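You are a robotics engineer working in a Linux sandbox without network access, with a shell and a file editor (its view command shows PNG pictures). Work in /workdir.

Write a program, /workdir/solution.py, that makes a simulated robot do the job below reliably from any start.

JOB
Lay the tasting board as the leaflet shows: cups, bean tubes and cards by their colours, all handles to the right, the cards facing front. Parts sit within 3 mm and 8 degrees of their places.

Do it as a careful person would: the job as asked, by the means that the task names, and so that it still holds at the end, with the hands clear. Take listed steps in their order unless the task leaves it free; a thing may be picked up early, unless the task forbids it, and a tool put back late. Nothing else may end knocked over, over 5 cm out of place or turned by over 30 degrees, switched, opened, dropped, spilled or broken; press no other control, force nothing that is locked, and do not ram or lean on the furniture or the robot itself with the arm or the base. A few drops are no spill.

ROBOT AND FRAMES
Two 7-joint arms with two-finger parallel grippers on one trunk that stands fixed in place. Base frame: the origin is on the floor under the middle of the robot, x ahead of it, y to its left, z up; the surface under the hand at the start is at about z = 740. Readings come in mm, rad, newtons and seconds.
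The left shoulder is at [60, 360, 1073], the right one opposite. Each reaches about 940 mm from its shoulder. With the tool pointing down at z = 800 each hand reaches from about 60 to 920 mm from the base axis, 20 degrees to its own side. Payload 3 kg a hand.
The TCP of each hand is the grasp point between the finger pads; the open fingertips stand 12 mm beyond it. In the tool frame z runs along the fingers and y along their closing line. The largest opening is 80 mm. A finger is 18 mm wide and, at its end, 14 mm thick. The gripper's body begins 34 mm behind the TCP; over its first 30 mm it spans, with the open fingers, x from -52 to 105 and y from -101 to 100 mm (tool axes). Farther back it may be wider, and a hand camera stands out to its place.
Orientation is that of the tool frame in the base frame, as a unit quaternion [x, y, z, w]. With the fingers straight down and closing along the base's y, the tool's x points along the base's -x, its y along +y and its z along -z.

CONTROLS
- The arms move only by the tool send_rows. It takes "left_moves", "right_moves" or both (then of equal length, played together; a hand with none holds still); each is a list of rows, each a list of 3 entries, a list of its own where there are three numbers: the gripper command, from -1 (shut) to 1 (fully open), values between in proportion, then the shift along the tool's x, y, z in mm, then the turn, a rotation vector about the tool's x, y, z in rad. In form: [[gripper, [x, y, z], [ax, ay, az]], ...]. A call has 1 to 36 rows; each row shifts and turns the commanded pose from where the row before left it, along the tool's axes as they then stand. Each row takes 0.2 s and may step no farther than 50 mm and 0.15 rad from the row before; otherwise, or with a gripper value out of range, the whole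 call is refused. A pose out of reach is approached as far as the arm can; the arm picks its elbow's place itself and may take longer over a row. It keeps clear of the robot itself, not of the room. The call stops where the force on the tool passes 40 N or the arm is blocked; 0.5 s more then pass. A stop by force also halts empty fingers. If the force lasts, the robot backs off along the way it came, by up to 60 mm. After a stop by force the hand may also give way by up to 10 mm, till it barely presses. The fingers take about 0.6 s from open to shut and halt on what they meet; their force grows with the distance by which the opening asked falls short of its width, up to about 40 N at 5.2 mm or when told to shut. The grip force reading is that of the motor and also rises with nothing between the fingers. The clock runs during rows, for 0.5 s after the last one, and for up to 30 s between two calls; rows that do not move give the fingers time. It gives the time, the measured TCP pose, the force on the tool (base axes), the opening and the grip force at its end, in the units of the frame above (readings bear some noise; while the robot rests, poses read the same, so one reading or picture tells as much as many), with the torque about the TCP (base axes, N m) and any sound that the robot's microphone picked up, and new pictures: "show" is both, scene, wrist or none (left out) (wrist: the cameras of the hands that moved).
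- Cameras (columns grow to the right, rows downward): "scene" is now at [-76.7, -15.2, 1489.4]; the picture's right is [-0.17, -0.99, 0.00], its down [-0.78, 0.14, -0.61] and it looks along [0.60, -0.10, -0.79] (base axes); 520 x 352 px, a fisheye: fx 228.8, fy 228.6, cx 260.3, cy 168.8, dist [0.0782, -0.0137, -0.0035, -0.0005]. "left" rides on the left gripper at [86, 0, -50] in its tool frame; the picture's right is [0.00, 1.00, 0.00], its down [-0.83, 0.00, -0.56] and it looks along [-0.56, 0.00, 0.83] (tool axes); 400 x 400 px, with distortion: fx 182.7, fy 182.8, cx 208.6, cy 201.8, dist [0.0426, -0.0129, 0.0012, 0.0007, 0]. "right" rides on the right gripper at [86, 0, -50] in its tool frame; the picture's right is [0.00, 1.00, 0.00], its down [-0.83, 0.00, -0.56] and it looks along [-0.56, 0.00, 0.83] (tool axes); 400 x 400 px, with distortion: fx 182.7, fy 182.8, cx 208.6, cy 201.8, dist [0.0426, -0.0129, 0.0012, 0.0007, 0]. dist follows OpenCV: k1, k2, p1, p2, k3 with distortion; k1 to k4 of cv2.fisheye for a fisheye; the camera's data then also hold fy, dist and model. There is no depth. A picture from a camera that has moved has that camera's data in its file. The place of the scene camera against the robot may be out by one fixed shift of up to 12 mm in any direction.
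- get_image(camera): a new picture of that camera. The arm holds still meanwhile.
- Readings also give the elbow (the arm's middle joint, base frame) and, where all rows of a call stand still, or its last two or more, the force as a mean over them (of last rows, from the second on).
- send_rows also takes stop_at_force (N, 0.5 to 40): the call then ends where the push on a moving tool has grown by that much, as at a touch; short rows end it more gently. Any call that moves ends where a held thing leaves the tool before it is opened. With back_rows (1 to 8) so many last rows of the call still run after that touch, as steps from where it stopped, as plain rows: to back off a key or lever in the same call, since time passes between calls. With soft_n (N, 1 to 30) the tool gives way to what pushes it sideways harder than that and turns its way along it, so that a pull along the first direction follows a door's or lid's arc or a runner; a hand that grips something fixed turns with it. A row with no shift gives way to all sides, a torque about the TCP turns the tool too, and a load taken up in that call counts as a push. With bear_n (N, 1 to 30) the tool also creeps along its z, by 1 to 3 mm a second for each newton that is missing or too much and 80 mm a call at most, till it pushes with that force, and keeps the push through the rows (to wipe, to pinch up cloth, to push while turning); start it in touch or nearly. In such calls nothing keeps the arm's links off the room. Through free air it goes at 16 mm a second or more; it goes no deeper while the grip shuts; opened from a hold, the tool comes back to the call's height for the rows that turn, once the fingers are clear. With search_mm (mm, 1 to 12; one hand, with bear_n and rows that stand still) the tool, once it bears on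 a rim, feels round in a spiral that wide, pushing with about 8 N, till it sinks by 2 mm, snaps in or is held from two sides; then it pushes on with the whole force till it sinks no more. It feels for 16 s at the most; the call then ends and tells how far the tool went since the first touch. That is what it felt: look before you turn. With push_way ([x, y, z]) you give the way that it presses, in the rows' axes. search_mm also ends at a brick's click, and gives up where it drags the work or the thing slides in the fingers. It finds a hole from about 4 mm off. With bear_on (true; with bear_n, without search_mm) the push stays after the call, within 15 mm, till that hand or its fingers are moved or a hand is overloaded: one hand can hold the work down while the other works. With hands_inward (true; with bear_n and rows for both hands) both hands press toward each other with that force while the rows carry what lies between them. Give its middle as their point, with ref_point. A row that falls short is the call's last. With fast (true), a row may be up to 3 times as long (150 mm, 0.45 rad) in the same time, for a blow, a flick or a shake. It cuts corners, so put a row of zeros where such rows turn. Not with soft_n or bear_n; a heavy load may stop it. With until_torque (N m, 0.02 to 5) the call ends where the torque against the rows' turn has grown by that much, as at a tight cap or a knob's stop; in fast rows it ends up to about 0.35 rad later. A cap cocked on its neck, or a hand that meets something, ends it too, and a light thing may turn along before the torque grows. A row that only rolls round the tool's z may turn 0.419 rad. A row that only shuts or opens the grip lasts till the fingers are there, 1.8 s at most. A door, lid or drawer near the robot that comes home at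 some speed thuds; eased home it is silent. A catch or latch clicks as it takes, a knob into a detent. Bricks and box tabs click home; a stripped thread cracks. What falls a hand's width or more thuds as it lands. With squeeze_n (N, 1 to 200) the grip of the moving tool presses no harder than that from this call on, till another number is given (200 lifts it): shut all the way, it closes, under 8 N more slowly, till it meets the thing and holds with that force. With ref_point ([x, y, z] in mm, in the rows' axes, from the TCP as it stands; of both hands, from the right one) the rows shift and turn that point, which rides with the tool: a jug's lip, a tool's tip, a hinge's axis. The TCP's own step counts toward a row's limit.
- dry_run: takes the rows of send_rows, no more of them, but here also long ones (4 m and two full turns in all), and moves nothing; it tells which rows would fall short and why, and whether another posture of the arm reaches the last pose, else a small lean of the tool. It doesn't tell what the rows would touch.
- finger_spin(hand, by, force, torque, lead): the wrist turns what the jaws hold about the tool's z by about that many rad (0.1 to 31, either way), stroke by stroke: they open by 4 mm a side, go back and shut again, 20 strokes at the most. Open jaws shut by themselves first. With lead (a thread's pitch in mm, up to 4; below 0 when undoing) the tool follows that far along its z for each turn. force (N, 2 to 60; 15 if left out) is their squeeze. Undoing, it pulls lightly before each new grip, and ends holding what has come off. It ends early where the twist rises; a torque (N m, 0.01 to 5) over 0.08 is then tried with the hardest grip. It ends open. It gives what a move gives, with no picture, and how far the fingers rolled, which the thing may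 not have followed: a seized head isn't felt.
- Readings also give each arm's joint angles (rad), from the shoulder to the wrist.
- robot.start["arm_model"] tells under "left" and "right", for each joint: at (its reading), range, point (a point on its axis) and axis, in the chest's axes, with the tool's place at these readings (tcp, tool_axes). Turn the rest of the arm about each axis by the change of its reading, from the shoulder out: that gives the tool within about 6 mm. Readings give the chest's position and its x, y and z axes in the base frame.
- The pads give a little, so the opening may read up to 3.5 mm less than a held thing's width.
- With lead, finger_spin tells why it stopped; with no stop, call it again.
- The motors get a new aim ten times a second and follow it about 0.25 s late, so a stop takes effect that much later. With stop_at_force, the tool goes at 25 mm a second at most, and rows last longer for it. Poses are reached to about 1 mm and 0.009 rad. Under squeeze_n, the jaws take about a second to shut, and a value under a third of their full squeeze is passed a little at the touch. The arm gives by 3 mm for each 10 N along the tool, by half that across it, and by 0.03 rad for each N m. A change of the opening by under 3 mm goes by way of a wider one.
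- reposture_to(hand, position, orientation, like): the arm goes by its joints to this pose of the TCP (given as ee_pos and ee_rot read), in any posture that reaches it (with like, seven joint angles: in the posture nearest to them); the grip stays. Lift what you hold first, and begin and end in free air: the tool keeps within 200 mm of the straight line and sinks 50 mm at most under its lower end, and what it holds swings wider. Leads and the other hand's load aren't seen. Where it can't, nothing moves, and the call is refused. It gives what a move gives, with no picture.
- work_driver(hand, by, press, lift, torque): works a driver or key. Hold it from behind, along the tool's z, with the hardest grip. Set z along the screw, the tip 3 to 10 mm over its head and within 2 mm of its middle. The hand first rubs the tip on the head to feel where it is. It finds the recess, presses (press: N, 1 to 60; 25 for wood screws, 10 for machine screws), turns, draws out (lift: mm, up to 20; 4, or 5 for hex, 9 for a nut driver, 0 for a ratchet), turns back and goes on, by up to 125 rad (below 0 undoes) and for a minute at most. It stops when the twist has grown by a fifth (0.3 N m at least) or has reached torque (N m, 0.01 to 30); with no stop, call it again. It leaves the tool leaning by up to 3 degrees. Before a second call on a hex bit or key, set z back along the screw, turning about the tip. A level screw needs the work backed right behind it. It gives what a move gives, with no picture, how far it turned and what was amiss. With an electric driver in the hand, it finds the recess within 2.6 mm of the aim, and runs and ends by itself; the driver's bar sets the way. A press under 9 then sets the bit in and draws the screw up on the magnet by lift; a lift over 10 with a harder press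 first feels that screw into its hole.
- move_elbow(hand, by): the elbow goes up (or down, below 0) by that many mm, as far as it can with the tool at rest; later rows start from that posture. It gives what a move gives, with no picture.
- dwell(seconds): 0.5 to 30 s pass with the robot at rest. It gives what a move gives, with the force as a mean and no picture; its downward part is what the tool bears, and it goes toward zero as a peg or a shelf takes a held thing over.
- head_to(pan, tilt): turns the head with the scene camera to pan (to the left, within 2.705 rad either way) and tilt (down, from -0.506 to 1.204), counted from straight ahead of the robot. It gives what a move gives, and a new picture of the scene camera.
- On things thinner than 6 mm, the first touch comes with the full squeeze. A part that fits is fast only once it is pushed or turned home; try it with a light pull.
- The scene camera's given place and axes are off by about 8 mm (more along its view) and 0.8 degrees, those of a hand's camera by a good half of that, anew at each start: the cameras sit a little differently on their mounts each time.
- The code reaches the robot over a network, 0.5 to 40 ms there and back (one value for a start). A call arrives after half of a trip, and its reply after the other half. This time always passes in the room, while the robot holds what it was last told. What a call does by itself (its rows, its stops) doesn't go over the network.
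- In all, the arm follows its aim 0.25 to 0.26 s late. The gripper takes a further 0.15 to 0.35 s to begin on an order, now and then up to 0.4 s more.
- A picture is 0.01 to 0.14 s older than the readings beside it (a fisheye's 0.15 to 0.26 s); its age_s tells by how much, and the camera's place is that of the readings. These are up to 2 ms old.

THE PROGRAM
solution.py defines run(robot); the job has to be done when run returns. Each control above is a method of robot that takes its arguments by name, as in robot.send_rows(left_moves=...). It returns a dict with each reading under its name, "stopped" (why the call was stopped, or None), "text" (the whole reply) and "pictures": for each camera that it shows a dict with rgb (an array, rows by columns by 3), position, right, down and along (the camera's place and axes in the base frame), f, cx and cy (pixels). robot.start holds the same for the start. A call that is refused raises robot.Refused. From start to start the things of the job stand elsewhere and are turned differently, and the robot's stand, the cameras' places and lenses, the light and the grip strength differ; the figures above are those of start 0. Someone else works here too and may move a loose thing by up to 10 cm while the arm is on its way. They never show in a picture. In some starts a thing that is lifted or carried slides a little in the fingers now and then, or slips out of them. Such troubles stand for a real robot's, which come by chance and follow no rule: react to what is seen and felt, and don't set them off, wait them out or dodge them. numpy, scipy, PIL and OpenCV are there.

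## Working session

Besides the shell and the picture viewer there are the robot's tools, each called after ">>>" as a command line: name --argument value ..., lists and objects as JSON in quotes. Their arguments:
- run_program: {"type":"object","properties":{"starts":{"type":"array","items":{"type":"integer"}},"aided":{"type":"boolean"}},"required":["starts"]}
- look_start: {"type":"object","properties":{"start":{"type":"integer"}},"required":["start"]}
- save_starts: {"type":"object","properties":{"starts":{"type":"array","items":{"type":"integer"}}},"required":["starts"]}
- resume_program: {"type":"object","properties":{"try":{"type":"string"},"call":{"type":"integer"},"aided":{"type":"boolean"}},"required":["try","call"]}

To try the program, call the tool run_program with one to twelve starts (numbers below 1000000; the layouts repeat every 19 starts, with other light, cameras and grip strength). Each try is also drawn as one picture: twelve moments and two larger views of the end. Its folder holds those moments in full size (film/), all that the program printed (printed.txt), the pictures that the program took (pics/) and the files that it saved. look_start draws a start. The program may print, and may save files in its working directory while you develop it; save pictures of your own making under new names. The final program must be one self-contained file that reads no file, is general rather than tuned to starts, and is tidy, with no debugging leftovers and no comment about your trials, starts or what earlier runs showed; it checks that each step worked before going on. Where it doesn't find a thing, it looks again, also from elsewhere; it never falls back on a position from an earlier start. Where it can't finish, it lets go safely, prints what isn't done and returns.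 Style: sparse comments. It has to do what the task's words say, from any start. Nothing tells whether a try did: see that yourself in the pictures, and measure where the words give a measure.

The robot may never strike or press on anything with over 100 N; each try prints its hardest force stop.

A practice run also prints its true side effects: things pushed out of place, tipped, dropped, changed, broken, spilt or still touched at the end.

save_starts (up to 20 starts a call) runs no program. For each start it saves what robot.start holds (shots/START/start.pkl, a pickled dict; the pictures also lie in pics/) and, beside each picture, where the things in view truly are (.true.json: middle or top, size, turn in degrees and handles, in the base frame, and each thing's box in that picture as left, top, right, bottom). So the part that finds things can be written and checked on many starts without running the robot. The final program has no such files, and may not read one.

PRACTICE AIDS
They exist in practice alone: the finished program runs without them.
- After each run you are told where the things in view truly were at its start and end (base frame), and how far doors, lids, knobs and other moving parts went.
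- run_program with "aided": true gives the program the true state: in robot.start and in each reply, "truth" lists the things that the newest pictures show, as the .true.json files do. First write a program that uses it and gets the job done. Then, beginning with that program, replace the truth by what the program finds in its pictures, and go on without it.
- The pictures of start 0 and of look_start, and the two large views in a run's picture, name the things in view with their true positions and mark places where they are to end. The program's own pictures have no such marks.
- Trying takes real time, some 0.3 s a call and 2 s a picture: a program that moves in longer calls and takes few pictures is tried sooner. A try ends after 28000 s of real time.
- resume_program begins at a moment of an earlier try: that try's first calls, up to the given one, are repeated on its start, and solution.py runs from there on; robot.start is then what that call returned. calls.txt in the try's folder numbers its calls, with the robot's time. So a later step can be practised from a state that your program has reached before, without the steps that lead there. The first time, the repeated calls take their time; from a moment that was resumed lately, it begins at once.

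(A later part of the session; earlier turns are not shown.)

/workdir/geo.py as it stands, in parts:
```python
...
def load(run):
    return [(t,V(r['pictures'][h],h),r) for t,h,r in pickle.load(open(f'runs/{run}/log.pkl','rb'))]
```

View /workdir/v/a.png

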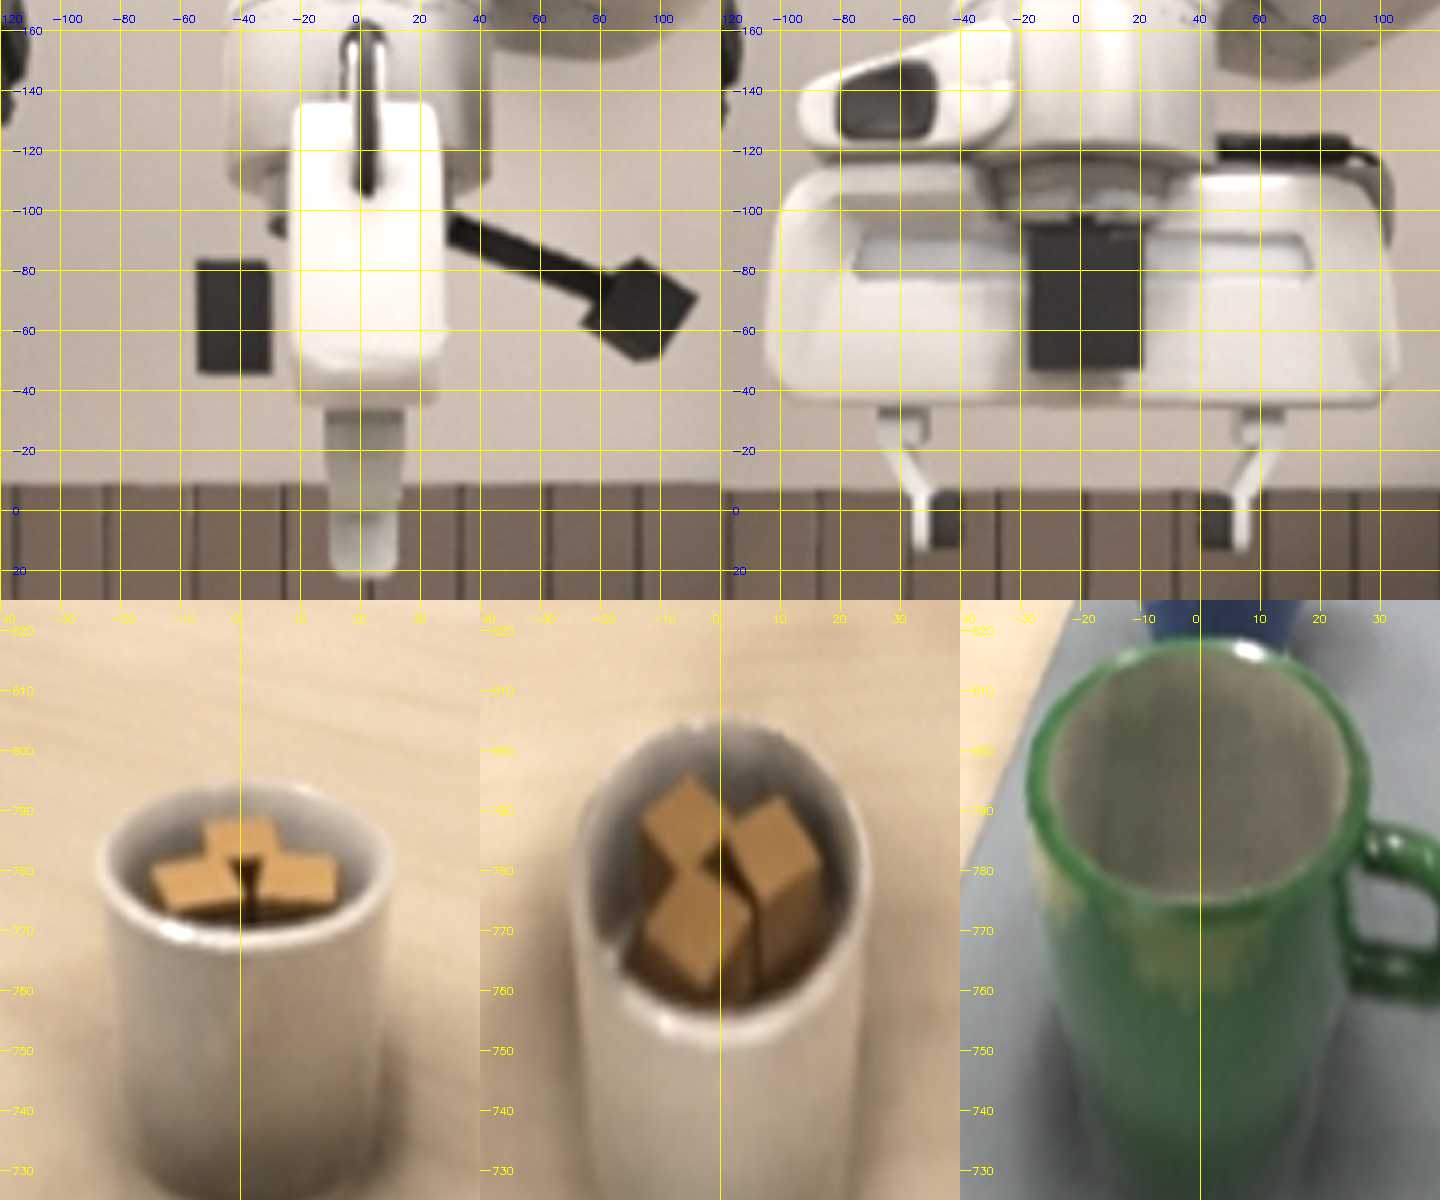

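```bash
cd /workdir; mkdir -p src; cat > src/a_head.py <<'EOF'
"""Lays the tasting board in the leaflet's order: cards, tubes, glasses, sugar dish, cups, spoons.

Lengths are in mm, angles in degrees, poses are 4 x 4 matrices in the base frame.
The board's frame lies in the middle of its top, x to its right and y to its back.
"""
import itertools
from dataclasses import dataclass

import cv2
import numpy as np
from scipy import ndimage
from scipy.optimize import least_squares
from scipy.spatial.transform import Rotation


class Trouble(Exception):
    """A step did not work."""


# ---------------------------------------------------------------- geometry

def unit(v):
    return v / np.maximum(np.linalg.norm(v, axis=-1, keepdims=True), 1e-9)


def wrap(angle):
    return (angle + 180) % 360 - 180


def shift(x=0.0, y=0.0, z=0.0):
    T = np.eye(4)
    T[:3, 3] = x, y, z
    return T


def turn(x=0.0, y=0.0, z=0.0):
    T = np.eye(4)
    T[:3, :3] = Rotation.from_rotvec([x, y, z], degrees=True).as_matrix()
    return T


def inv(T):
    return np.linalg.inv(T)


def apply(T, points):
    return points @ np.swapaxes(T[..., :3, :3], -1, -2) + T[..., None, :3, 3]


def rotvec(T):
    return Rotation.from_matrix(T[:3, :3]).as_rotvec(degrees=True)


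def heading(T):
    return np.degrees(np.arctan2(T[1, 0], T[0, 0]))


def lean(T):
    return np.degrees(np.arccos(np.clip(T[2, 2], -1, 1)))


def gap(A, B):
    return np.linalg.norm(A[:3, 3] - B[:3, 3])


def grid(*axes):
    return np.stack(np.meshgrid(*axes, indexing="ij"), -1).reshape(-1, len(axes)).astype(float)


def spaced(lo, hi, step):
    return np.linspace(lo, hi, int(np.ceil(abs(hi - lo) / step)) + 1)


def ring(radius, z, count):
    a = (np.arange(count) + 0.5) * 2 * np.pi / count
    return np.c_[radius * np.cos(a), radius * np.sin(a), np.full(count, float(z))]


DOWN = turn(y=180)


def tool_pose(position, yaw=0.0, pitch=0.0, roll=0.0):
    """Fingers down; a positive pitch points them away from the camera's side."""
    return shift(*position) @ turn(z=yaw) @ DOWN @ turn(x=roll, y=-pitch)


EOF
cat > src/b_things.py <<'EOF'
# ---------------------------------------------------------------- the board and its parts

BOARD_HALF = np.array([200.0, 105.0])
BOARD_THICK = 24.0
MAT_THICK = 8.0
COLUMNS = {"red": -136.0, "green": -28.0, "blue": 80.0}
ORDER = ("card", "tube", "glass", "dish", "cup", "spoon")

# A part's frame lies at its foot with z up; x runs along a card or towards a handle.
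SEATS = {"card": (0, 82, -12), "tube": (28, 30, -16), "glass": (-22, 30, -8),
         "dish": (84, -38, -8), "cup": (-6, -38, -8), "spoon": (0, -87, -3)}
HEIGHT = {"card": 62, "tube": 86, "glass": 72, "dish": 42, "cup": 52, "spoon": 5.5}
PROFILE = {"tube": ((0, 86), (11, 11)), "glass": ((0, 72), (19.5, 23.2)),
           "dish": ((0, 42), (21, 24)), "cup": ((0, 15, 32, 52), (18.5, 22.5, 26, 27.5))}
SPINS_FREELY = ("tube", "glass", "dish")


def radius(kind, z):
    return np.interp(z, *PROFILE[kind])


def surface(kind):
    if kind == "card":
        return grid(spaced(-30, 30, 6), [0], spaced(0, 62, 7))
    if kind == "spoon":
        return np.r_[grid(spaced(-20, 46, 6), [-3, 3], [1, 5]), ring(1, 0, 12) * [13, 8.5, 1] + [-33, 0, 5], [[-33, 0, 0]]]
    top = HEIGHT[kind]
    rings = [ring(radius(kind, z), z, int(radius(kind, z) * 0.9)) for z in spaced(0, top, 10)]
    rings += [ring(radius(kind, top) / 2, top, 6)]
    if kind == "cup":
        rings += [grid([33, 40, 46], [-3.5, 3.5], [24, 36, 47])]
    return np.concatenate(rings)


SURFACE = {kind: surface(kind) for kind in ORDER}


@dataclass(eq=False)
class Part:
    kind: str
    colour: str = None
    pose: np.ndarray = None
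    seat: str = None

    def __str__(self):
        return f"{self.colour} {self.kind}" if self.colour else self.kind

    def points(self):
        return apply(self.pose, SURFACE[self.kind])


def seat_pose(board, kind, column):
    x, y, z = SEATS[kind]
    return board @ shift(COLUMNS[column] + x, y, z)


EOF
cat > src/c_arm.py <<'EOF'
# ---------------------------------------------------------------- arms

SIDE = {"left": 1, "right": -1}
CAMERA_AT = np.array([86.0, 0.0, -50.0])
CAMERA_AXIS = np.array([-0.5623, 0.0, 0.8269])
FULL_OPENING = 80.0

# Palm, rear box, camera, its stalk and the wrist, as boxes in the tool frame.
HAND_BOXES = np.array([[[-20, -102, -112], [20, 102, -35]], [[-53, -18, -86], [-20, 18, -46]],
                       [[74, -16, -86], [112, 16, -48]], [[20, -6, -100], [74, 6, -68]],
                       [[-70, -92, -165], [48, 48, -108]], [[-65, -65, -290], [65, 65, -165]]], float)


def hand_corners(opening):
    fingers = grid([-9, 9], np.outer([-1, 1], [opening / 2, opening / 2 + 14.5]).ravel(), [12])
    boxes = [grid(lo_hi[:, 0], spaced(*lo_hi[:, 1], 50), lo_hi[:, 2]) for lo_hi in HAND_BOXES]
    return fingers, np.concatenate(boxes)


def box_distance(q, lo, hi):
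    d = np.maximum(np.maximum(lo - q, q - hi), 0)
    return np.sqrt((d * d).sum(-1))


def clearance(tools, points, opening, fingers=True):
    """Least distance from the hand, at each of the tool poses, to the points."""
    tools = np.asarray(tools).reshape(-1, 4, 4)
    result = np.full(len(tools), 99.0)
    for i, T in enumerate(tools):
        q = (points - T[:3, 3]) @ T[:3, :3]
        q = q[(np.abs(q[:, 0] - 22) < 125) & (np.abs(q[:, 1]) < 135) & (q[:, 2] < 45)]
        if not len(q):
            continue
        result[i] = box_distance(q[:, None], HAND_BOXES[:, 0], HAND_BOXES[:, 1]).min()
        if fingers:
            half = np.interp(q[:, 2], [-23, 12], [26, 14.5]) / 2
            d = np.c_[np.abs(q[:, 0]) - 10, np.abs(np.abs(q[:, 1]) - opening / 2 - half) - half,
                      np.abs(q[:, 2] + 11.5) - 23.5]
            result[i] = min(result[i], np.linalg.norm(np.maximum(d, 0), axis=1).min())
    return result


def split_turn(T):
    """The tool's yaw and, about its own x and y, its tilt."""
    x, y, z, w = Rotation.from_matrix((T @ DOWN)[:3, :3]).as_quat()
    yaw = np.degrees(2 * np.arctan2(z, w))
    return wrap(yaw), rotvec(inv(turn(z=yaw) @ DOWN) @ T)[:2]


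def eased(count):
    steps = np.minimum(np.minimum(np.arange(count), np.arange(count)[::-1]) + 1, 3.0)
    return np.cumsum(steps) / steps.sum()


class Arm:
    def __init__(self, robot, name):
        self.robot, self.name, self.side = robot, name, SIDE[name]
        model = robot.start["arm_model"][name]
        self.shoulder = np.add(robot.start["chest position"], model["point"][0])
        self.reply = robot.start
        self.aim = self.pose()
        self.opening = FULL_OPENING
        self.mount = np.eye(4)

    def pose(self):
        T = shift(*self.reply[self.name + "_ee_pos"])
        T[:3, :3] = Rotation.from_quat(self.reply[self.name + "_ee_rot"]).as_matrix()
        return T

    def width(self):
        return self.reply[self.name + "_width"]

    def strain(self, tools):
        """A cost for each tool pose: 0 in easy reach, infinite beyond reach or a wrist joint's range."""
        tools = np.asarray(tools).reshape(-1, 4, 4)
        z = tools[:, :3, 2]
        flange = tools[:, :3, 3] - 207 * z - self.shoulder
        forearm = unit(flange)
        for _ in range(5):
            offset = unit(forearm - (forearm * z).sum(1, keepdims=True) * z)
            wrist = flange - 88 * offset
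            reach = np.linalg.norm(wrist, axis=1)
            slope = (np.arcsin(wrist[:, 2] / reach) - 0.212
                     - np.arccos(np.clip((reach ** 2 + 47625) / (785.6 * reach), -1, 1)))
            forearm = np.c_[unit(wrist[:, :2]) * np.cos(slope)[:, None], np.sin(slope)]
        bend = np.degrees(np.arccos(np.clip((forearm * z).sum(1), -1, 1)))
        roll = self.side * np.degrees(np.arctan2((tools[:, :3, 1] * offset).sum(1) * -1,
                                                 (tools[:, :3, 0] * offset).sum(1) * -1))
        roll = np.abs(wrap(roll + 45))
        excess = np.maximum([(reach - 670) / 40, (300 - reach) / 40, (roll - 125) / 27,
                             (35 - bend) / 20, (bend - 130) / 25], 0)
        return np.where((excess > 1).any(0), np.inf, (excess ** 2).sum(0))

    def unwound(self, T):
        """Position, yaw and tilt, with the yaw counted the way the wrist can turn."""
        yaw, tilt = split_turn(T)
        dx, dy = T[:2, 3] - 150 * T[:2, 2] - self.shoulder[:2]
        middle = np.degrees(np.arctan2(dy, dx)) - 45 * self.side
        return np.r_[T[:3, 3], middle + wrap(yaw - middle), tilt]

    def between(self, start, end, step=44.0):
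        a, b = self.unwound(start), self.unwound(end)
        if np.linalg.norm(rotvec(inv(start) @ end)) < 30:
            b[3] = a[3] + wrap(b[3] - a[3])
        size = max(np.linalg.norm((b - a)[:3]) / step, (abs(b[3] - a[3]) + np.linalg.norm((b - a)[4:])) / 8.2)
        count = next(n for n in itertools.count(1) if np.diff(np.r_[0, eased(n)]).max() * size <= 1)
        points = a + np.outer(eased(count), b - a)
        return [shift(*p[:3]) @ turn(z=p[3]) @ DOWN @ turn(*p[4:]) for p in points[:-1]] + [end]

    def follow(self, poses, opening=None, **options):
        """Runs through the poses, one a row; returns why it was stopped, if it was."""
        if opening is not None:
            self.opening = opening
        grip = float(np.clip(self.opening / 40 - 1, -1, 1))
        for first in range(0, len(poses), 36):
            rows = []
            for T in poses[first:first + 36]:
                step = inv(self.aim) @ T
                rows.append([grip, step[:3, 3].tolist(), np.radians(rotvec(step)).tolist()])
                self.aim = T
            self.reply = self.robot.send_rows(**{self.name + "_moves": rows}, **options)
            why = self.reply["stopped"] or ("out of reach" if "out of reach" in self.reply["text"] else None)
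            if why:
                self.aim = self.pose()
                return why
        return None

    def move(self, *waypoints, step=44.0, rest=0, **options):
        poses, last = [], self.aim
        for T in waypoints:
            poses += self.between(last, T, step)
            last = T
        return self.follow(poses + [last] * rest, **options)

    def set_fingers(self, opening, rows=3, **options):
        return self.follow([self.aim] * rows, opening, **options)

    def settle(self, target, tolerance=0.6, tries=4):
        """Trims the aim sideways until the measured place is the target's."""
        for _ in range(tries):
            error = target[:2, 3] - self.pose()[:2, 3]
            if np.linalg.norm(error) < tolerance:
                return
            self.follow([shift(*np.clip(0.7 * error, -3, 3)) @ self.aim])

    def feel_down(self, depth, force=4.0, step=2.0):
        count = max(int(np.ceil(depth / step)), 1)
        return self.follow([shift(z=-depth * (i + 1) / count) @ self.aim for i in range(count)], stop_at_force=force)

    def look(self):
        return View(self.robot.get_image(camera=self.name)["pictures"][self.name], self)


EOF
cat > src/d_view.py <<'EOF'
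# ---------------------------------------------------------------- pictures

class View:
    """A hand camera's picture; it follows the arm's current estimate of the camera's mount."""

    def __init__(self, picture, arm):
        self.arm, self.tool, self.width = arm, arm.pose(), arm.width()
        self.rgb = picture["rgb"].astype(np.float32)
        self.given = shift(*picture["position"])
        self.given[:3, :3] = np.stack([picture["right"], picture["down"], picture["along"]], 1)
        self.focal = np.array([picture["f"], picture["fy"]])
        self.centre = np.array([picture["cx"], picture["cy"]])
        self.dist = np.array(picture["dist"], float)
        self.free = self.free_of_fingers()

    @property
    def camera(self):
        return self.given @ self.arm.mount

    def project(self, points, camera=None):
        camera = self.camera if camera is None else camera
        q = (points - camera[:3, 3]) @ camera[:3, :3]
        depth = np.maximum(q[..., 2], 1.0)
        x, y = q[..., 0] / depth, q[..., 1] / depth
        k1, k2, p1, p2 = self.dist[:4]
        r2 = np.minimum(x * x + y * y, 3.0)
        gain = 1 + r2 * (k1 + k2 * r2) + 2 * p1 * np.clip(y, -2, 2) + 2 * p2 * np.clip(x, -2, 2)
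        return np.stack([x * gain + p2 * r2, y * gain + p1 * r2], -1) * self.focal + self.centre

    def free_of_fingers(self):
        free = np.zeros(self.rgb.shape[:2], np.uint8)
        free[3:-3, 3:-3] = 1
        inner = self.width / 2
        solids = [grid([-20, 20], [-100, 100], [-34])]
        for side in (-1, 1):
            solids.append(grid([-9.5, 9.5], [side * (inner - 1), side * (inner + 15)], [-7, 12]))
            solids.append(np.r_[grid([-10, 10], [side * (inner + 6), side * (inner + 16)], [-4]),
                                grid([-11, 11], [side * (inner + 8), side * (inner + 27)], [-20, -36])])
        hand = np.zeros_like(free)
        for solid in solids:
            outline = cv2.convexHull(self.project(apply(self.tool, solid)).round().astype(np.int32))
            cv2.fillConvexPoly(hand, outline, 1)
        margin = 21 if np.array_equal(self.arm.mount, np.eye(4)) else 5
        return free & (1 - cv2.dilate(hand, np.ones((margin, margin), np.uint8)))

    def sees(self, uv):
        u, v = np.moveaxis(np.clip(uv, 0, np.array(self.free.shape[::-1]) - 1).round().astype(int), -1, 0)
        return self.free[v, u] > 0


def sample(image, uv, method=cv2.INTER_LINEAR):
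    uv = uv.astype(np.float32)
    return cv2.remap(image, uv[..., 0], uv[..., 1], method, borderMode=cv2.BORDER_REPLICATE)


# ---------------------------------------------------------------- the board's pose and the cameras' mounts

def board_edges():
    """Rows of point, outward normal and the colour contrast that falls across the edge."""
    contrast = {"red": (1, -0.5, -0.5), "green": (-1, 1, 0), "blue": (-1, 0, 1)}
    rows = []
    for s in (-1, 1):
        for colour, x in COLUMNS.items():
            rows += [(x + t, -68 + 4 * s, 0.3, 0, s, 0, *contrast[colour]) for t in spaced(-42, 42, 8)]
            rows += [(x + 46 * s, -68 + t, 0.3, s, 0, 0, *contrast[colour]) for t in (-1.2, 0, 1.2)]
            rows += [(x + t, 82 + 8.3 * s, 0.3, 0, s, 0, 0.2, 0.6, -0.8) for t in spaced(-26, 26, 9)]
            rows += [(x + 31.3 * s, 82 + t, 0.3, s, 0, 0, 0.2, 0.6, -0.8) for t in (-5.5, 5.5)]
        rows += [(t, 105 * s, 0, 0, s, 0, -0.33, -0.33, -0.33) for t in spaced(-190, 190, 10)]
        rows += [(200 * s, t, 0, s, 0, 0, -0.33, -0.33, -0.33) for t in spaced(-95, 95, 10)]
    return np.array(rows, float)


BOARD_EDGES = board_edges()


def match_board(view, board, reach):
    points, normals = apply(board, BOARD_EDGES[:, :3]), BOARD_EDGES[:, 3:6] @ board[:3, :3].T
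    uv = view.project(points)
    along = unit(view.project(points + np.cross([0, 0, 0.5], normals)) - uv)
    across = along[:, ::-1] * [1, -1]
    across *= np.sign(((view.project(points + normals / 2) - uv) * across).sum(1, keepdims=True))
    s = np.arange(-reach - 2, reach + 2.01, 0.25)
    line = uv[:, None] + across[:, None] * s[:, None]
    profile = sum(sample(view.rgb, line + along[:, None] * k, cv2.INTER_CUBIC) for k in (-0.7, 0, 0.7)) / 3
    fall = -4 * ndimage.gaussian_filter1d((profile * BOARD_EDGES[:, None, 6:]).sum(-1), 3, axis=1, order=1)
    best = fall[:, 8:-8].argmax(1) + 8
    left, peak, right = (fall[np.arange(len(best)), best + k] for k in (-1, 0, 1))
    offset = s[best] + 0.125 * np.clip((left - right) / (left - 2 * peak + right - 1e-9), -1, 1)
    is_outline = BOARD_EDGES[:, 2] == 0
    usable = view.sees(uv) & (~is_outline | (((view.camera[:3, 3] - points) * normals).sum(1) < -5))
    found = usable & (peak > 3) & (peak >= np.maximum(left, right))
    return found, (uv + across * offset[:, None])[found], across[found], usable.sum()


def fit_board(views, board, arms=(), reaches=(8, 5, 3, 2)):
    """Refines the board's pose, and the mounts of the given arms; also returns the share of edges that fit."""
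    for reach in reaches:
        matches = [match_board(view, board, reach) for view in views]
        mounts = [arm.mount for arm in arms]

        def place(x):
            for i, arm in enumerate(arms):
                arm.mount = mounts[i] @ shift(*x[4 + 6 * i:7 + 6 * i]) @ turn(*x[7 + 6 * i:10 + 6 * i])
            return board @ shift(x[0], x[1], x[3] if arms else 0) @ turn(z=x[2])

        def residuals(x):
            points = apply(place(x), BOARD_EDGES[:, :3])
            errors = [((view.project(points[found]) - at) * across).sum(1)
                      for view, (found, at, across, _) in zip(views, matches)]
            return np.concatenate(errors + [0.02 * x])

        fit = least_squares(residuals, np.zeros(4 + 6 * len(arms)), loss="cauchy", f_scale=max(reach / 5, 0.5), max_nfev=25)
        board = place(fit.x)
    return board, (np.abs(fit.fun[:-len(fit.x)]) < 0.8).sum() / max(sum(m[3] for m in matches), 30)


EOF
cat > src/e_plan.py <<'EOF'
# ---------------------------------------------------------------- grasps

@dataclass
class Grasp:
    tool: np.ndarray    # in the part's frame
    width: float
    cost: float
    key: tuple          # grasps with one key differ only by a spin about the part's axis


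def grasps(kind):
    found = []

    def add(contact, yaw, pitch, width, cost, roll=0.0, depth=3.0):
        tool = tool_pose(contact, yaw, pitch, roll) @ shift(z=-depth)
        key = (contact, pitch, depth, roll) + (() if kind in SPINS_FREELY else (yaw,))
        found.append(Grasp(tool, width, cost + (pitch / 45) ** 2, key))

    if kind == "card":
        for yaw, pitch in itertools.product((0, 180), range(-45, 46, 15)):
            add((0, 0, 50), yaw + 90, pitch, 60.0, 0.0)
            add((0, 0, 50), yaw, pitch, 2.0, 0.5)
    elif kind == "spoon":
        for yaw, x, roll in itertools.product((0, 180), (10, 20, 26, 32), (-15, -10, -5, 0, 5, 10, 15)):
            add((x, 0, 3), yaw, 0, 6.0, (roll / 15) ** 2 + (x / 60) ** 2, roll, depth=10.0)
    else:
        below = {"tube": (24, 14), "glass": (16, 10), "dish": (13, 9), "cup": (12, 8)}[kind]
        yaws = [y for y in range(0, 360, 15) if kind != "cup" or abs(wrap(2 * y + 180)) > 80]
        for yaw, pitch, (rank, under) in itertools.product(yaws, range(-45, 46, 15), enumerate(below)):
            z = HEIGHT[kind] - under
            add((0, 0, z), yaw, pitch, 2 * float(radius(kind, z)), 0.3 * rank)
    own = clearance([g.tool for g in found], SURFACE[kind], FULL_OPENING, fingers=False)
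    return [g for g, room in zip(found, own) if room > 5]


GRASPS = {kind: grasps(kind) for kind in ORDER}


def opening_around(grasp, margin):
    return min(grasp.width + 2 * margin, FULL_OPENING)


@dataclass
class Plan:
    arm: Arm
    grasp: Grasp
    goal: np.ndarray    # the part's pose when set down
    cost: float


class Scene:
    """What is known of the table."""

    def __init__(self):
        self.board = None
        self.parts = []
        self.fixtures = np.zeros((0, 3))

    @property
    def table(self):
        return self.board[2, 3] - BOARD_THICK

    def obstacles(self, without=None):
        return np.concatenate([self.fixtures] + [p.points() for p in self.parts if p is not without and p.pose is not None])

    def over_board(self, points, margin=0.0):
        local = (points - self.board[:3, 3]) @ self.board[:3, :3]
        return (np.abs(local[..., :2]) < BOARD_HALF + margin).all(-1)

    def headroom(self, tools, corners, ground):
        points = apply(tools, corners)
        return (points[..., 2] - np.where(self.over_board(points, 4), self.board[2, 3], ground)).min(-1)

    def grasp_costs(self, arm, part, pose, margin):
        """The cost of each grasp of the part at that pose, for a hand that comes straight down."""
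        options = GRASPS[part.kind]
        tools = pose @ np.array([g.tool for g in options])
        costs = np.maximum(arm.strain(tools), arm.strain(shift(z=90) @ tools))
        costs[(np.abs(tools[:, 2, 1]) > 0.3) | (tools[:, 2, 2] > -0.6)] = np.inf
        others = self.obstacles(without=part)
        others = others[np.linalg.norm(others[:, :2] - pose[:2, 3], axis=1) < 300]
        ground = min(apply(pose, SURFACE[part.kind])[:, 2].min(), self.table + MAT_THICK)
        for i in np.flatnonzero(np.isfinite(costs)):
            opening = opening_around(options[i], margin)
            tips, body = hand_corners(opening)
            room = min(clearance([shift(z=up) @ tools[i] for up in (0, 25)], others, opening).min(),
                       self.headroom(tools[i], body, self.table + MAT_THICK))
            if part.kind != "spoon":
                room = min(room, 3 * self.headroom(tools[i], tips, ground))
            costs[i] += np.inf if room < 1.5 else max(16 / room - 1, 0)
        return costs

    def plan(self, arms, part, goal):
        """The cheapest way for one arm to carry the part to the goal, or None."""
        options = GRASPS[part.kind]
        best = None
        for arm in arms:
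            take = self.grasp_costs(arm, part, part.pose, TAKE_MARGIN[part.kind])
            if not np.isfinite(take).any():
                continue
            put = self.grasp_costs(arm, part, goal, PUT_MARGIN[part.kind])
            yaws = [[arm.unwound(T @ g.tool)[3] for g in options] for T in (part.pose, goal)]
            for i, j in itertools.product(np.flatnonzero(np.isfinite(take)), np.flatnonzero(np.isfinite(put))):
                if options[i].key == options[j].key:
                    cost = options[i].cost + take[i] + put[j] + abs(yaws[0][i] - yaws[1][j]) / 500 + abs(yaws[0][i]) / 900
                    if best is None or cost < best.cost:
                        best = Plan(arm, options[i], goal @ options[j].tool @ inv(options[i].tool), cost)
        return best

    def route(self, arm, goal, load=None):
        """Waypoints that take the hand, and its load (points in the tool frame), over everything to the goal."""
        body = np.concatenate(hand_corners(FULL_OPENING) + (() if load is None else (load,)))
        over = self.table + MAT_THICK + HEIGHT["tube"] + 14

        def raised(T, extra):
            return shift(z=max(over + extra - apply(T, body)[:, 2].min(), 0)) @ T

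        start, best = arm.aim, None
        for extra, back in itertools.product((0, 50, 120), (0, 100, 200)):
            ends = [raised(start, extra), raised(goal, extra)]
            if back:
                x = min(T[0, 3] for T in ends) + 50 - back
                ends[1:1] = [shift(x=min(max(x, 330) - T[0, 3], 0)) @ T for T in ends]
            poses = [T for a, b in zip(ends, ends[1:]) for T in arm.between(a, b)]
            sag = max(over - 6 - apply(np.array(poses), body)[..., 2].min(), 0)
            room = clearance(poses, self.fixtures, FULL_OPENING).min()
            flaw = sag + max(20 - room, 0) + 100 * (not np.isfinite(arm.strain(poses)).all())
            if best is None or flaw < best[0] - 3:
                best = flaw, ends
            if best[0] < 3:
                break
        way = [start] + best[1] + [goal]
        return [b for a, b in zip(way, way[1:]) if not np.allclose(a, b, atol=1e-3)] or [goal]


TAKE_MARGIN = {"card": 8, "tube": 8, "glass": 8, "dish": 8, "cup": 8, "spoon": 6}
PUT_MARGIN = {"card": 4, "tube": 4, "glass": 4, "dish": 4, "cup": 4, "spoon": 2.5}


EOF
cat > exp/proto.py <<'EOF'
import pickle, time
LOG = []
def truth_parts(truth):
    out = []
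    for t in truth:
        w = t['name'].split(); kind = w[-1]
        if kind == 'board': continue
        T = shift(*t['centre']) @ turn(z=t['yaw']) @ shift(-9.5 if kind == 'cup' else 0, 0, -HEIGHT[kind]/2)
        p = Part(kind, w[0] if w[0] in COLUMNS else None, T); p.tilt = t['tilt']
        out.append(p)
    return out
def snap(arm, tag, **info):
    r = arm.robot.get_image(camera=arm.name)
    LOG.append(dict(tag=tag, hand=arm.name, pic=r['pictures'][arm.name], truth=r.get('truth'), tool=arm.pose(), width=arm.width(), mount=arm.mount, **info))
    arm.truth = r.get('truth')
    return View(r['pictures'][arm.name], arm)
def view_pose(target, height, yaw, pitch, roll=0):
    T = tool_pose((0,0,0), yaw, pitch, roll)
    axis = T[:3,:3] @ CAMERA_AXIS
    return shift(*(np.array(target) + axis*height/axis[2] - T[:3,:3] @ CAMERA_AT)) @ T
def say(*a):
    print(*[np.round(x,1).tolist() if isinstance(x,(np.ndarray,float,np.floating)) else x for x in a])
def run(robot):
    try: work(robot)
    finally: pickle.dump(LOG, open('log.pkl','wb'))
def work(robot):
    arms = [Arm(robot,'left'), Arm(robot,'right')]
    park = {a: tool_pose((420, 470*a.side, 1080)) for a in arms}
    sc = Scene()
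    tr = robot.start['truth']
    b = tr[0]; sc.board = shift(b['centre'][0], b['centre'][1], 764) @ turn(z=b['yaw'])
    for a in arms: a.move(park[a])
    views = []
    for a in arms:
        s = a.side
        for x, y in ((420, 480), (680, 440), (680, 200), (420, 200)):
            a.move(view_pose((x, y*s, 740), 340, 0, -22), rest=1); snap(a, 'survey')
        c = sc.board[:3,3]
        for (dy, h, yaw, pitch) in ((0,260,0,-25), (0,240,60,-15), (0,240,-120,-15), (0,220,-30,12), (60,170,0,-25)):
            T = view_pose(c+[-20,dy*s,0], h, yaw*s, pitch)
            while not np.isfinite(a.strain(T))[0]: T = shift(-15, 15*s) @ T
            why = a.move(T, rest=1); views.append(snap(a, 'cal'))
            if why: say('cal', why)
        a.move(shift(z=100) @ a.aim, park[a])
    sc.board, q = fit_board(views, sc.board, arms)
    say('board', sc.board[:3,3], heading(sc.board), q*100, b['centre'], b['yaw'])
    LOG.append(dict(tag='board', board=sc.board, mounts={a.name: a.mount for a in arms}))
    c = sc.board[:3,3]
    sc.fixtures = np.array([[c[0]+150+0.55*z, c[1]+y, 740+z] for y in range(-230,250,20) for z in range(0,270,20)], float)
    sc.parts = truth_parts(tr)
    if abs(c[0]-592)+abs(c[1]+52) < 3: sc.parts.append(Part('dish', None, shift(811.8,343.7,740)))
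    for kind in ORDER:
        todo = [p for p in sc.parts if p.kind == kind]
        cols = list(COLUMNS)
        for p in todo:
            if getattr(p, 'tilt', 0) > 20: continue
            col = p.colour or ('blue' if kind == 'dish' else cols.pop())
            idx = sc.parts.index(p)
            def tp(a):
                return truth_parts(a.truth)[idx] if kind != 'dish' else p
            seat = seat_pose(sc.board, kind, col)
            t0 = time.time(); plan = sc.plan(arms, p, seat)
            if plan is None: say(str(p), 'NO PLAN'); continue
            a, g = plan.arm, plan.grasp
            say('==', str(p), col, a.name, g.key, 'cost', plan.cost, 'time', time.time()-t0, 'clock', a.reply['clock'])
            for o in arms:
                if o is not a and gap(o.aim, park[o]) > 20: o.move(*sc.route(o, park[o]))
            for k in range(3):
                T = p.pose @ g.tool
                why = a.move(*sc.route(a, shift(z=100 if kind == 'spoon' else 75) @ T), opening=80, rest=1)
                if why: say('hover', why)
                snap(a, 'hover', idx=idx, kind=kind)
                n = tp(a)
                if gap(n.pose, p.pose) < 2: break
                say('MOVED', p.pose[:3,3], n.pose[:3,3], heading(p.pose), heading(n.pose), n.tilt); p.pose = n.pose
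                plan = sc.plan([a], p, seat); g = plan.grasp
            a.set_fingers(opening_around(g, TAKE_MARGIN[kind]), 2)
            why = a.move(shift(z=8) @ T, step=20); a.settle(T)
            why2 = a.feel_down(8)
            if why or why2: say('down', why, why2)
            snap(a, 'at', idx=idx, kind=kind)
            a.set_fingers(0, 4)
            say('grip', a.width(), g.width, a.reply[a.name+'_finger_force'], a.reply[a.name+'_force'], (a.pose()-T)[:3,3])
            held = inv(a.pose()) @ p.pose
            why = a.move(shift(z=25) @ a.aim, step=10)
            if why: say('lift', why, a.reply['text'][-300:]); 
            snap(a, 'lifted', idx=idx, kind=kind, held=held)
            say('inhand', (inv(a.pose()) @ tp(a).pose - held)[:3,3], getattr(tp(a),'tilt',0), a.width())
            G = plan.goal @ inv(held)
            depth = -SEATS[kind][2]
            why = why or a.move(*sc.route(a, shift(z=depth+30) @ G, apply(held, SURFACE[kind])), rest=1)
            snap(a, 'over', idx=idx, kind=kind, held=held)
            if why:
                say('carry', why, a.reply['text'][-300:], a.width(), tp(a).pose[:3,3], getattr(tp(a),'tilt',0))
                a.move(shift(z=60) @ a.aim, opening=80); snap(a, 'lost', idx=idx, kind=kind); p.pose = tp(a).pose
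                continue
            d = (inv(a.pose()) @ tp(a).pose - held)[:3,3]
            say('inhand', d, getattr(tp(a),'tilt',0), a.width())
            if np.linalg.norm(d) > 2 and kind != 'dish':
                say('SLID'); held = held.copy(); held[:3,3] += d; G = plan.goal @ inv(held)
            a.move(shift(z=depth+4) @ G, step=12); a.settle(G, 0.5)
            why = a.feel_down(4+depth+(5 if kind != 'spoon' else 0), step=1.5)
            say('put', why and why[:40], (a.pose()-G)[:3,3], a.reply[a.name+'_force'])
            a.set_fingers(opening_around(g, PUT_MARGIN[kind]), 4)
            why = a.move(shift(z=30) @ a.aim, step=10)
            why = a.move(shift(z=50) @ a.aim, step=25); a.set_fingers(80, 3)
            snap(a, 'after', idx=idx, kind=kind)
            n = tp(a); e = inv(seat) @ n.pose
            say('result', e[:3,3], heading(e), getattr(n,'tilt',0))
            p.pose = n.pose if kind != 'dish' else seat
            for i, (o, n) in enumerate(zip(sc.parts, truth_parts(a.truth))):
                if gap(o.pose, n.pose) > 2.5: say('OTHER MOVED', str(o), o.pose[:3,3], n.pose[:3,3], n.tilt); o.pose = n.pose
            if np.abs(np.subtract(a.truth[0]['centre'], b['centre'])).max() > 0: say('BOARD MOVED', a.truth[0]['centre'], a.truth[0]['yaw']); b = a.truth[0]
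    for a in arms: a.move(*sc.route(a, park[a]))
    a = arms[0]; a.move(view_pose(sc.board[:3,3], 280, 0, -15), rest=1); snap(a, 'end'); a.move(park[a])
EOF
cat src/a_head.py src/b_things.py src/c_arm.py src/d_view.py src/e_plan.py exp/proto.py > solution.py
cat > t5.py <<'EOF'
import pickle,time
from solution import *
class Rb: pass
for s in (0,3,7,11,13,15):
    r=Rb(); r.start=pickle.load(open(f'shots/{s}/start.pkl','rb'))
    import json
    tr=json.load(open(f'shots/{s}/pics/000_scene.true.json'))['things']
    arms=[Arm(r,'left'),Arm(r,'right')]
    sc=Scene(); b=tr[0]; sc.board=shift(*b['centre'][:2],764)@turn(z=b['yaw']); c=sc.board[:3,3]
    sc.fixtures = np.array([[c[0]+150+0.55*z, c[1]+y, 740+z] for y in range(-230,250,20) for z in range(0,270,20)], float)
    sc.parts=truth_parts(tr)
    print('start',s)
    for kind in ORDER:
        cols=list(COLUMNS)
        for p in [p for p in sc.parts if p.kind==kind]:
            col=p.colour or cols.pop(); seat=seat_pose(sc.board,kind,col); t=time.time()
            pl=sc.plan(arms,p,seat)
            print(' ',p,col,pl and (pl.arm.name,pl.grasp.key,round(pl.cost,2),int(pl.arm.unwound(p.pose@pl.grasp.tool)[3]),int(pl.arm.unwound(pl.goal@pl.grasp.tool)[3])),round(time.time()-t,2))
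            p.pose=seat
EOF
python3 t5.py
```

```text
start 0
  red card red ('right', ((0, 0, 50), 0, 3.0, 0.0, 180), np.float64(0.95), 90, 91) 0.05
  green card green ('right', ((0, 0, 50), 0, 3.0, 0.0, 180), np.float64(0.74), 90, 91) 0.03
  blue card blue ('left', ((0, 0, 50), 30, 3.0, 0.0, 90), np.float64(0.96), 0, 0) 0.05
  red tube red ('right', ((0, 0, 62), 0, 3.0, 0.0), np.float64(0.0), 0, 0) 0.29
  green tube green ('right', ((0, 0, 62), -15, 3.0, 0.0), np.float64(0.13), -15, -14) 0.68
  blue tube blue ('right', ((0, 0, 62), -15, 3.0, 0.0), np.float64(0.13), -14, -14) 0.39
  glass blue ('left', ((0, 0, 56), 0, 3.0, 0.0), np.float64(0.25), -21, -44) 0.79
  glass green ('left', ((0, 0, 56), 0, 3.0, 0.0), np.float64(0.17), -35, -44) 0.81
  glass red ('right', ((0, 0, 56), 0, 3.0, 0.0), np.float64(0.2), -27, -44) 0.76
  red cup red ('left', ((0, 0, 40), 0, 3.0, 0.0, 45), np.float64(3.04), 80, -44) 0.28
  green cup green None 0.53
  blue cup blue ('left', ((0, 0, 40), -30, 3.0, 0.0, 315), np.float64(0.63), -103, -134) 0.26
  spoon blue None 0.06
  spoon green None 0.08
  spoon red ('right', ((32, 0, 3), 0, 10.0, 5, 180), np.float64(5.16), 180, 91) 0.08
start 3
  red card red ('left', ((0, 0, 50), 0, 3.0, 0.0, 0), np.float64(0.78), -87, -92) 0.07
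  green card green ('right', ((0, 0, 50), 0, 3.0, 0.0, 180), np.float64(1.38), 93, 87) 0.07
  blue card blue ('left', ((0, 0, 50), 0, 3.0, 0.0, 0), np.float64(0.61), -87, -92) 0.07
  red tube red ('right', ((0, 0, 62), 15, 3.0, 0.0), np.float64(0.35), 108, 57) 0.52
  green tube green ('left', ((0, 0, 62), 0, 3.0, 0.0), np.float64(0.04), 18, 26) 0.78
  blue tube blue ('right', ((0, 0, 62), -15, 3.0, 0.0), np.float64(0.14), -11, -18) 0.73
  glass blue ('right', ((0, 0, 56), 0, 3.0, 0.0), np.float64(0.22), 43, 41) 0.89
  glass green ('left', ((0, 0, 56), 0, 3.0, 0.0), np.float64(0.19), -41, -48) 0.44
  glass red ('left', ((0, 0, 56), -15, 3.0, 0.0), np.float64(0.55), 33, 41) 0.54
  red cup red ('left', ((0, 0, 40), 0, 3.0, 0.0, 45), np.float64(3.03), -24, -48) 0.27
  green cup green ('left', ((0, 0, 44), -45, 3.0, 0.0, 225), np.float64(6.74), 121, -228) 0.28
  blue cup blue ('left', ((0, 0, 40), -30, 3.0, 0.0, 315), np.float64(0.71), -99, -138) 0.25
  spoon blue None 0.11
  spoon green ('right', ((32, 0, 3), 0, 10.0, 5, 180), np.float64(4.86), 182, 87) 0.08
  spoon red ('right', ((32, 0, 3), 0, 10.0, 10, 180), np.float64(3.23), 183, 87) 0.07
start 7
  red card red ('left', ((0, 0, 50), 30, 3.0, 0.0, 0), np.float64(2.19), -90, -92) 0.06
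  green card green ('right', ((0, 0, 50), 0, 3.0, 0.0, 180), np.float64(1.34), 90, 87) 0.03
  blue card blue ('right', ((0, 0, 50), -15, 3.0, 0.0, 180), np.float64(0.88), 90, 86) 0.06
  red tube red ('right', ((0, 0, 62), 15, 3.0, 0.0), np.float64(0.29), 104, 72) 0.33
  green tube green ('right', ((0, 0, 62), -15, 3.0, 0.0), np.float64(0.15), -30, -33) 0.61
  blue tube blue ('right', ((0, 0, 62), -15, 3.0, 0.0), np.float64(0.13), -15, -18) 0.35
  glass blue ('left', ((0, 0, 62), -15, 3.0, 0.0), np.float64(0.72), 35, 42) 0.72
  glass green ('left', ((0, 0, 56), 0, 3.0, 0.0), np.float64(0.29), -39, -48) 0.66
  glass red ('left', ((0, 0, 56), -15, 3.0, 0.0), np.float64(0.55), 30, 42) 0.61
  red cup red ('left', ((0, 0, 40), 0, 3.0, 0.0, 45), np.float64(2.65), -20, -48) 0.26
  green cup green ('left', ((0, 0, 44), 0, 3.0, 0.0, 135), np.float64(4.19), 35, 42) 0.28
  blue cup blue ('left', ((0, 0, 40), -30, 3.0, 0.0, 315), np.float64(0.64), -95, -138) 0.22
  spoon blue None 0.05
  spoon green ('right', ((32, 0, 3), 0, 10.0, 5, 180), np.float64(5.07), 180, 87) 0.07
  spoon red ('right', ((32, 0, 3), 0, 10.0, 10, 180), np.float64(3.47), 180, 87) 0.07
start 11
  red card red None 0.03
  green card green ('right', ((0, 0, 50), 0, 3.0, 0.0, 180), np.float64(0.67), 88, 89) 0.03
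  blue card blue ('right', ((0, 0, 50), -15, 3.0, 0.0, 180), np.float64(0.96), 88, 89) 0.04
  red tube red ('right', ((0, 0, 62), 0, 3.0, 0.0), np.float64(0.0), -2, -1) 0.36
  green tube green ('right', ((0, 0, 62), -15, 3.0, 0.0), np.float64(0.13), -17, -16) 0.39
  blue tube blue ('right', ((0, 0, 62), 0, 3.0, 0.0), np.float64(0.09), 28, 28) 0.39
  glass blue ('left', ((0, 0, 56), 15, 3.0, 0.0), np.float64(0.95), -109, -61) 0.54
  glass green ('left', ((0, 0, 56), 0, 3.0, 0.0), np.float64(0.25), -36, -46) 0.35
  glass red ('left', ((0, 0, 56), 0, 3.0, 0.0), np.float64(0.17), -38, -45) 0.78
  red cup red ('left', ((0, 0, 40), 0, 3.0, 0.0, 45), np.float64(2.6), -23, -45) 0.34
  green cup green ('left', ((0, 0, 44), 0, 3.0, 0.0, 135), np.float64(4.11), 30, 43) 0.67
  blue cup blue ('left', ((0, 0, 40), -30, 3.0, 0.0, 315), np.float64(1.04), -99, -136) 0.49
  spoon blue None 0.1
  spoon green None 0.09
  spoon red ('right', ((32, 0, 3), 0, 10.0, 5, 180), np.float64(5.01), 177, 88) 0.09
start 13
  red card red ('right', ((0, 0, 50), -30, 3.0, 0.0, 180), np.float64(1.54), 87, -82) 0.09
  green card green ('right', ((0, 0, 50), -30, 3.0, 0.0, 180), np.float64(2.57), 87, -82) 0.06
  blue card blue ('left', ((0, 0, 50), -30, 3.0, 0.0, 270), np.float64(1.38), -183, 8) 0.05
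  red tube red ('right', ((0, 0, 62), -15, 3.0, 0.0), np.float64(0.12), -3, -7) 0.7
  green tube green ('left', ((0, 0, 62), -15, 3.0, 0.0), np.float64(0.15), 11, 22) 0.75
  blue tube blue ('left', ((0, 0, 62), -15, 3.0, 0.0), np.float64(0.15), 12, 22) 0.62
  glass blue ('right', ((0, 0, 56), 0, 3.0, 0.0), np.float64(0.24), 56, 53) 0.63
  glass green ('left', ((0, 0, 56), 0, 3.0, 0.0), np.float64(0.34), -33, -37) 0.49
  glass red ('left', ((0, 0, 56), -15, 3.0, 0.0), np.float64(0.45), -32, -36) 1.06
  red cup red ('left', ((0, 0, 40), 0, 3.0, 0.0, 45), np.float64(3.55), -24, -216) 0.29
  green cup green None 0.29
  blue cup blue ('left', ((0, 0, 40), -30, 3.0, 0.0, 315), np.float64(1.06), -100, 53) 0.26
  spoon blue ('left', ((32, 0, 3), 0, 10.0, 5, 180), np.float64(4.1), -182, -82) 0.12
  spoon green None 0.15
  spoon red None 0.08
start 15
  red card red ('right', ((0, 0, 50), -15, 3.0, 0.0, 180), np.float64(1.21), 90, -81) 0.04
  green card green ('right', ((0, 0, 50), 0, 3.0, 0.0, 0), np.float64(1.34), -89, 99) 0.04
  blue card blue ('right', ((0, 0, 50), -15, 3.0, 0.0, 180), np.float64(1.72), 90, -81) 0.07
  red tube red ('right', ((0, 0, 62), 0, 3.0, 0.0), np.float64(0.08), 0, -6) 0.48
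  green tube green ('right', ((0, 0, 62), -15, 3.0, 0.0), np.float64(0.15), 14, 23) 0.45
  blue tube blue ('right', ((0, 0, 62), 0, 3.0, 0.0), np.float64(0.13), -15, -21) 0.43
  glass blue ('right', ((0, 0, 56), 0, 3.0, 0.0), np.float64(0.17), -16, -36) 0.94
  glass green ('right', ((0, 0, 56), 0, 3.0, 0.0), np.float64(0.2), -33, -36) 0.95
  glass red ('right', ((0, 0, 56), 15, 3.0, 0.0), np.float64(0.67), 57, 144) 0.73
  red cup red None 0.19
  green cup green ('right', ((0, 0, 44), -15, 3.0, 0.0, 315), np.float64(4.2), 206, 53) 0.5
  blue cup blue ('left', ((0, 0, 40), -30, 3.0, 0.0, 315), np.float64(0.88), -103, 54) 0.44
  spoon blue ('right', ((26, 0, 3), 0, 10.0, -10, 0), np.float64(4.45), 0, 99) 0.07
  spoon green None 0.12
  spoon red None 0.11
```

```bash
cd /workdir; python3 - <<'EOF'
import re
s=open('src/e_plan.py').read()
s=s.replace('"cup": (12, 8)}','"cup": (11, 7, 3)}')
s=s.replace('yaws = [y for y in range(0, 360, 15) if kind != "cup" or abs(wrap(2 * y + 180)) > 80]','yaws = [y for y in range(0, 360, 10 if kind == "cup" else 15) if kind != "cup" or abs(wrap(2 * y + 180)) > 70]')
s=s.replace('(10, 20, 26, 32)','(10, 20, 26, 32, 37)')
s=s.replace("cost = options[i].cost + take[i] + put[j] +","cost = across + options[i].cost + take[i] + put[j] +")
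s=s.replace("            yaws = [[arm","            across = max(-arm.side * part.pose[1, 3], 0) / 250\n            yaws = [[arm")
open('src/e_plan.py','w').write(s)
EOF
cat src/a_head.py src/b_things.py src/c_arm.py src/d_view.py src/e_plan.py exp/proto.py > solution.py; python3 t5.py | grep -v 'tube\|glass' | cut -c1-110 | head -30
```

```text
start 0
  red card red ('right', ((0, 0, 50), 0, 3.0, 0.0, 180), np.float64(0.95), 90, 91) 0.07
  green card green ('right', ((0, 0, 50), 0, 3.0, 0.0, 180), np.float64(0.74), 90, 91) 0.04
  blue card blue ('right', ((0, 0, 50), -15, 3.0, 0.0, 180), np.float64(1.03), 90, 91) 0.06
  red cup red ('left', ((0, 0, 45), 0, 3.0, 0.0, 50), np.float64(1.67), 85, -39) 0.75
  green cup green ('left', ((0, 0, 49), -15, 3.0, 0.0, 150), np.float64(2.47), 41, 61) 1.34
  blue cup blue ('left', ((0, 0, 41), -30, 3.0, 0.0, 310), np.float64(0.66), -108, -139) 0.67
  spoon blue None 0.07
  spoon green None 0.1
  spoon red ('right', ((37, 0, 3), 0, 10.0, 5, 180), np.float64(4.86), 180, 90) 0.09
start 3
  red card red ('left', ((0, 0, 50), 0, 3.0, 0.0, 0), np.float64(1.47), -87, -92) 0.05
  green card green ('right', ((0, 0, 50), 0, 3.0, 0.0, 180), np.float64(1.38), 93, 87) 0.08
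  blue card blue ('right', ((0, 0, 50), -15, 3.0, 0.0, 180), np.float64(0.81), 92, 87) 0.08
  red cup red ('left', ((0, 0, 45), 0, 3.0, 0.0, 50), np.float64(1.58), -19, -43) 0.77
  green cup green ('left', ((0, 0, 49), -15, 3.0, 0.0, 150), np.float64(2.45), 46, 57) 0.79
  blue cup blue ('left', ((0, 0, 41), -30, 3.0, 0.0, 310), np.float64(0.78), -104, -143) 0.65
  spoon blue None 0.16
  spoon green ('right', ((37, 0, 3), 0, 10.0, 5, 180), np.float64(4.53), 182, 87) 0.13
  spoon red ('right', ((37, 0, 3), 0, 10.0, 10, 180), np.float64(3.03), 183, 87) 0.12
start 7
  red card red ('left', ((0, 0, 50), 30, 3.0, 0.0, 0), np.float64(3.26), -90, -92) 0.07
  green card green ('right', ((0, 0, 50), 0, 3.0, 0.0, 180), np.float64(1.34), 90, 87) 0.05
  blue card blue ('right', ((0, 0, 50), -15, 3.0, 0.0, 180), np.float64(0.88), 90, 86) 0.08
  red cup red ('left', ((0, 0, 45), 0, 3.0, 0.0, 50), np.float64(1.24), -15, -43) 0.83
  green cup green ('left', ((0, 0, 49), 0, 3.0, 0.0, 130), np.float64(2.2), 30, 37) 0.79
  blue cup blue ('left', ((0, 0, 41), -30, 3.0, 0.0, 310), np.float64(0.64), -100, -143) 0.64
  spoon blue None 0.07
  spoon green ('right', ((37, 0, 3), 0, 10.0, 5, 180), np.float64(4.75), 180, 87) 0.1
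  spoon red ('right', ((37, 0, 3), 0, 10.0, 10, 180), np.float64(3.27), 180, 87) 0.09
```

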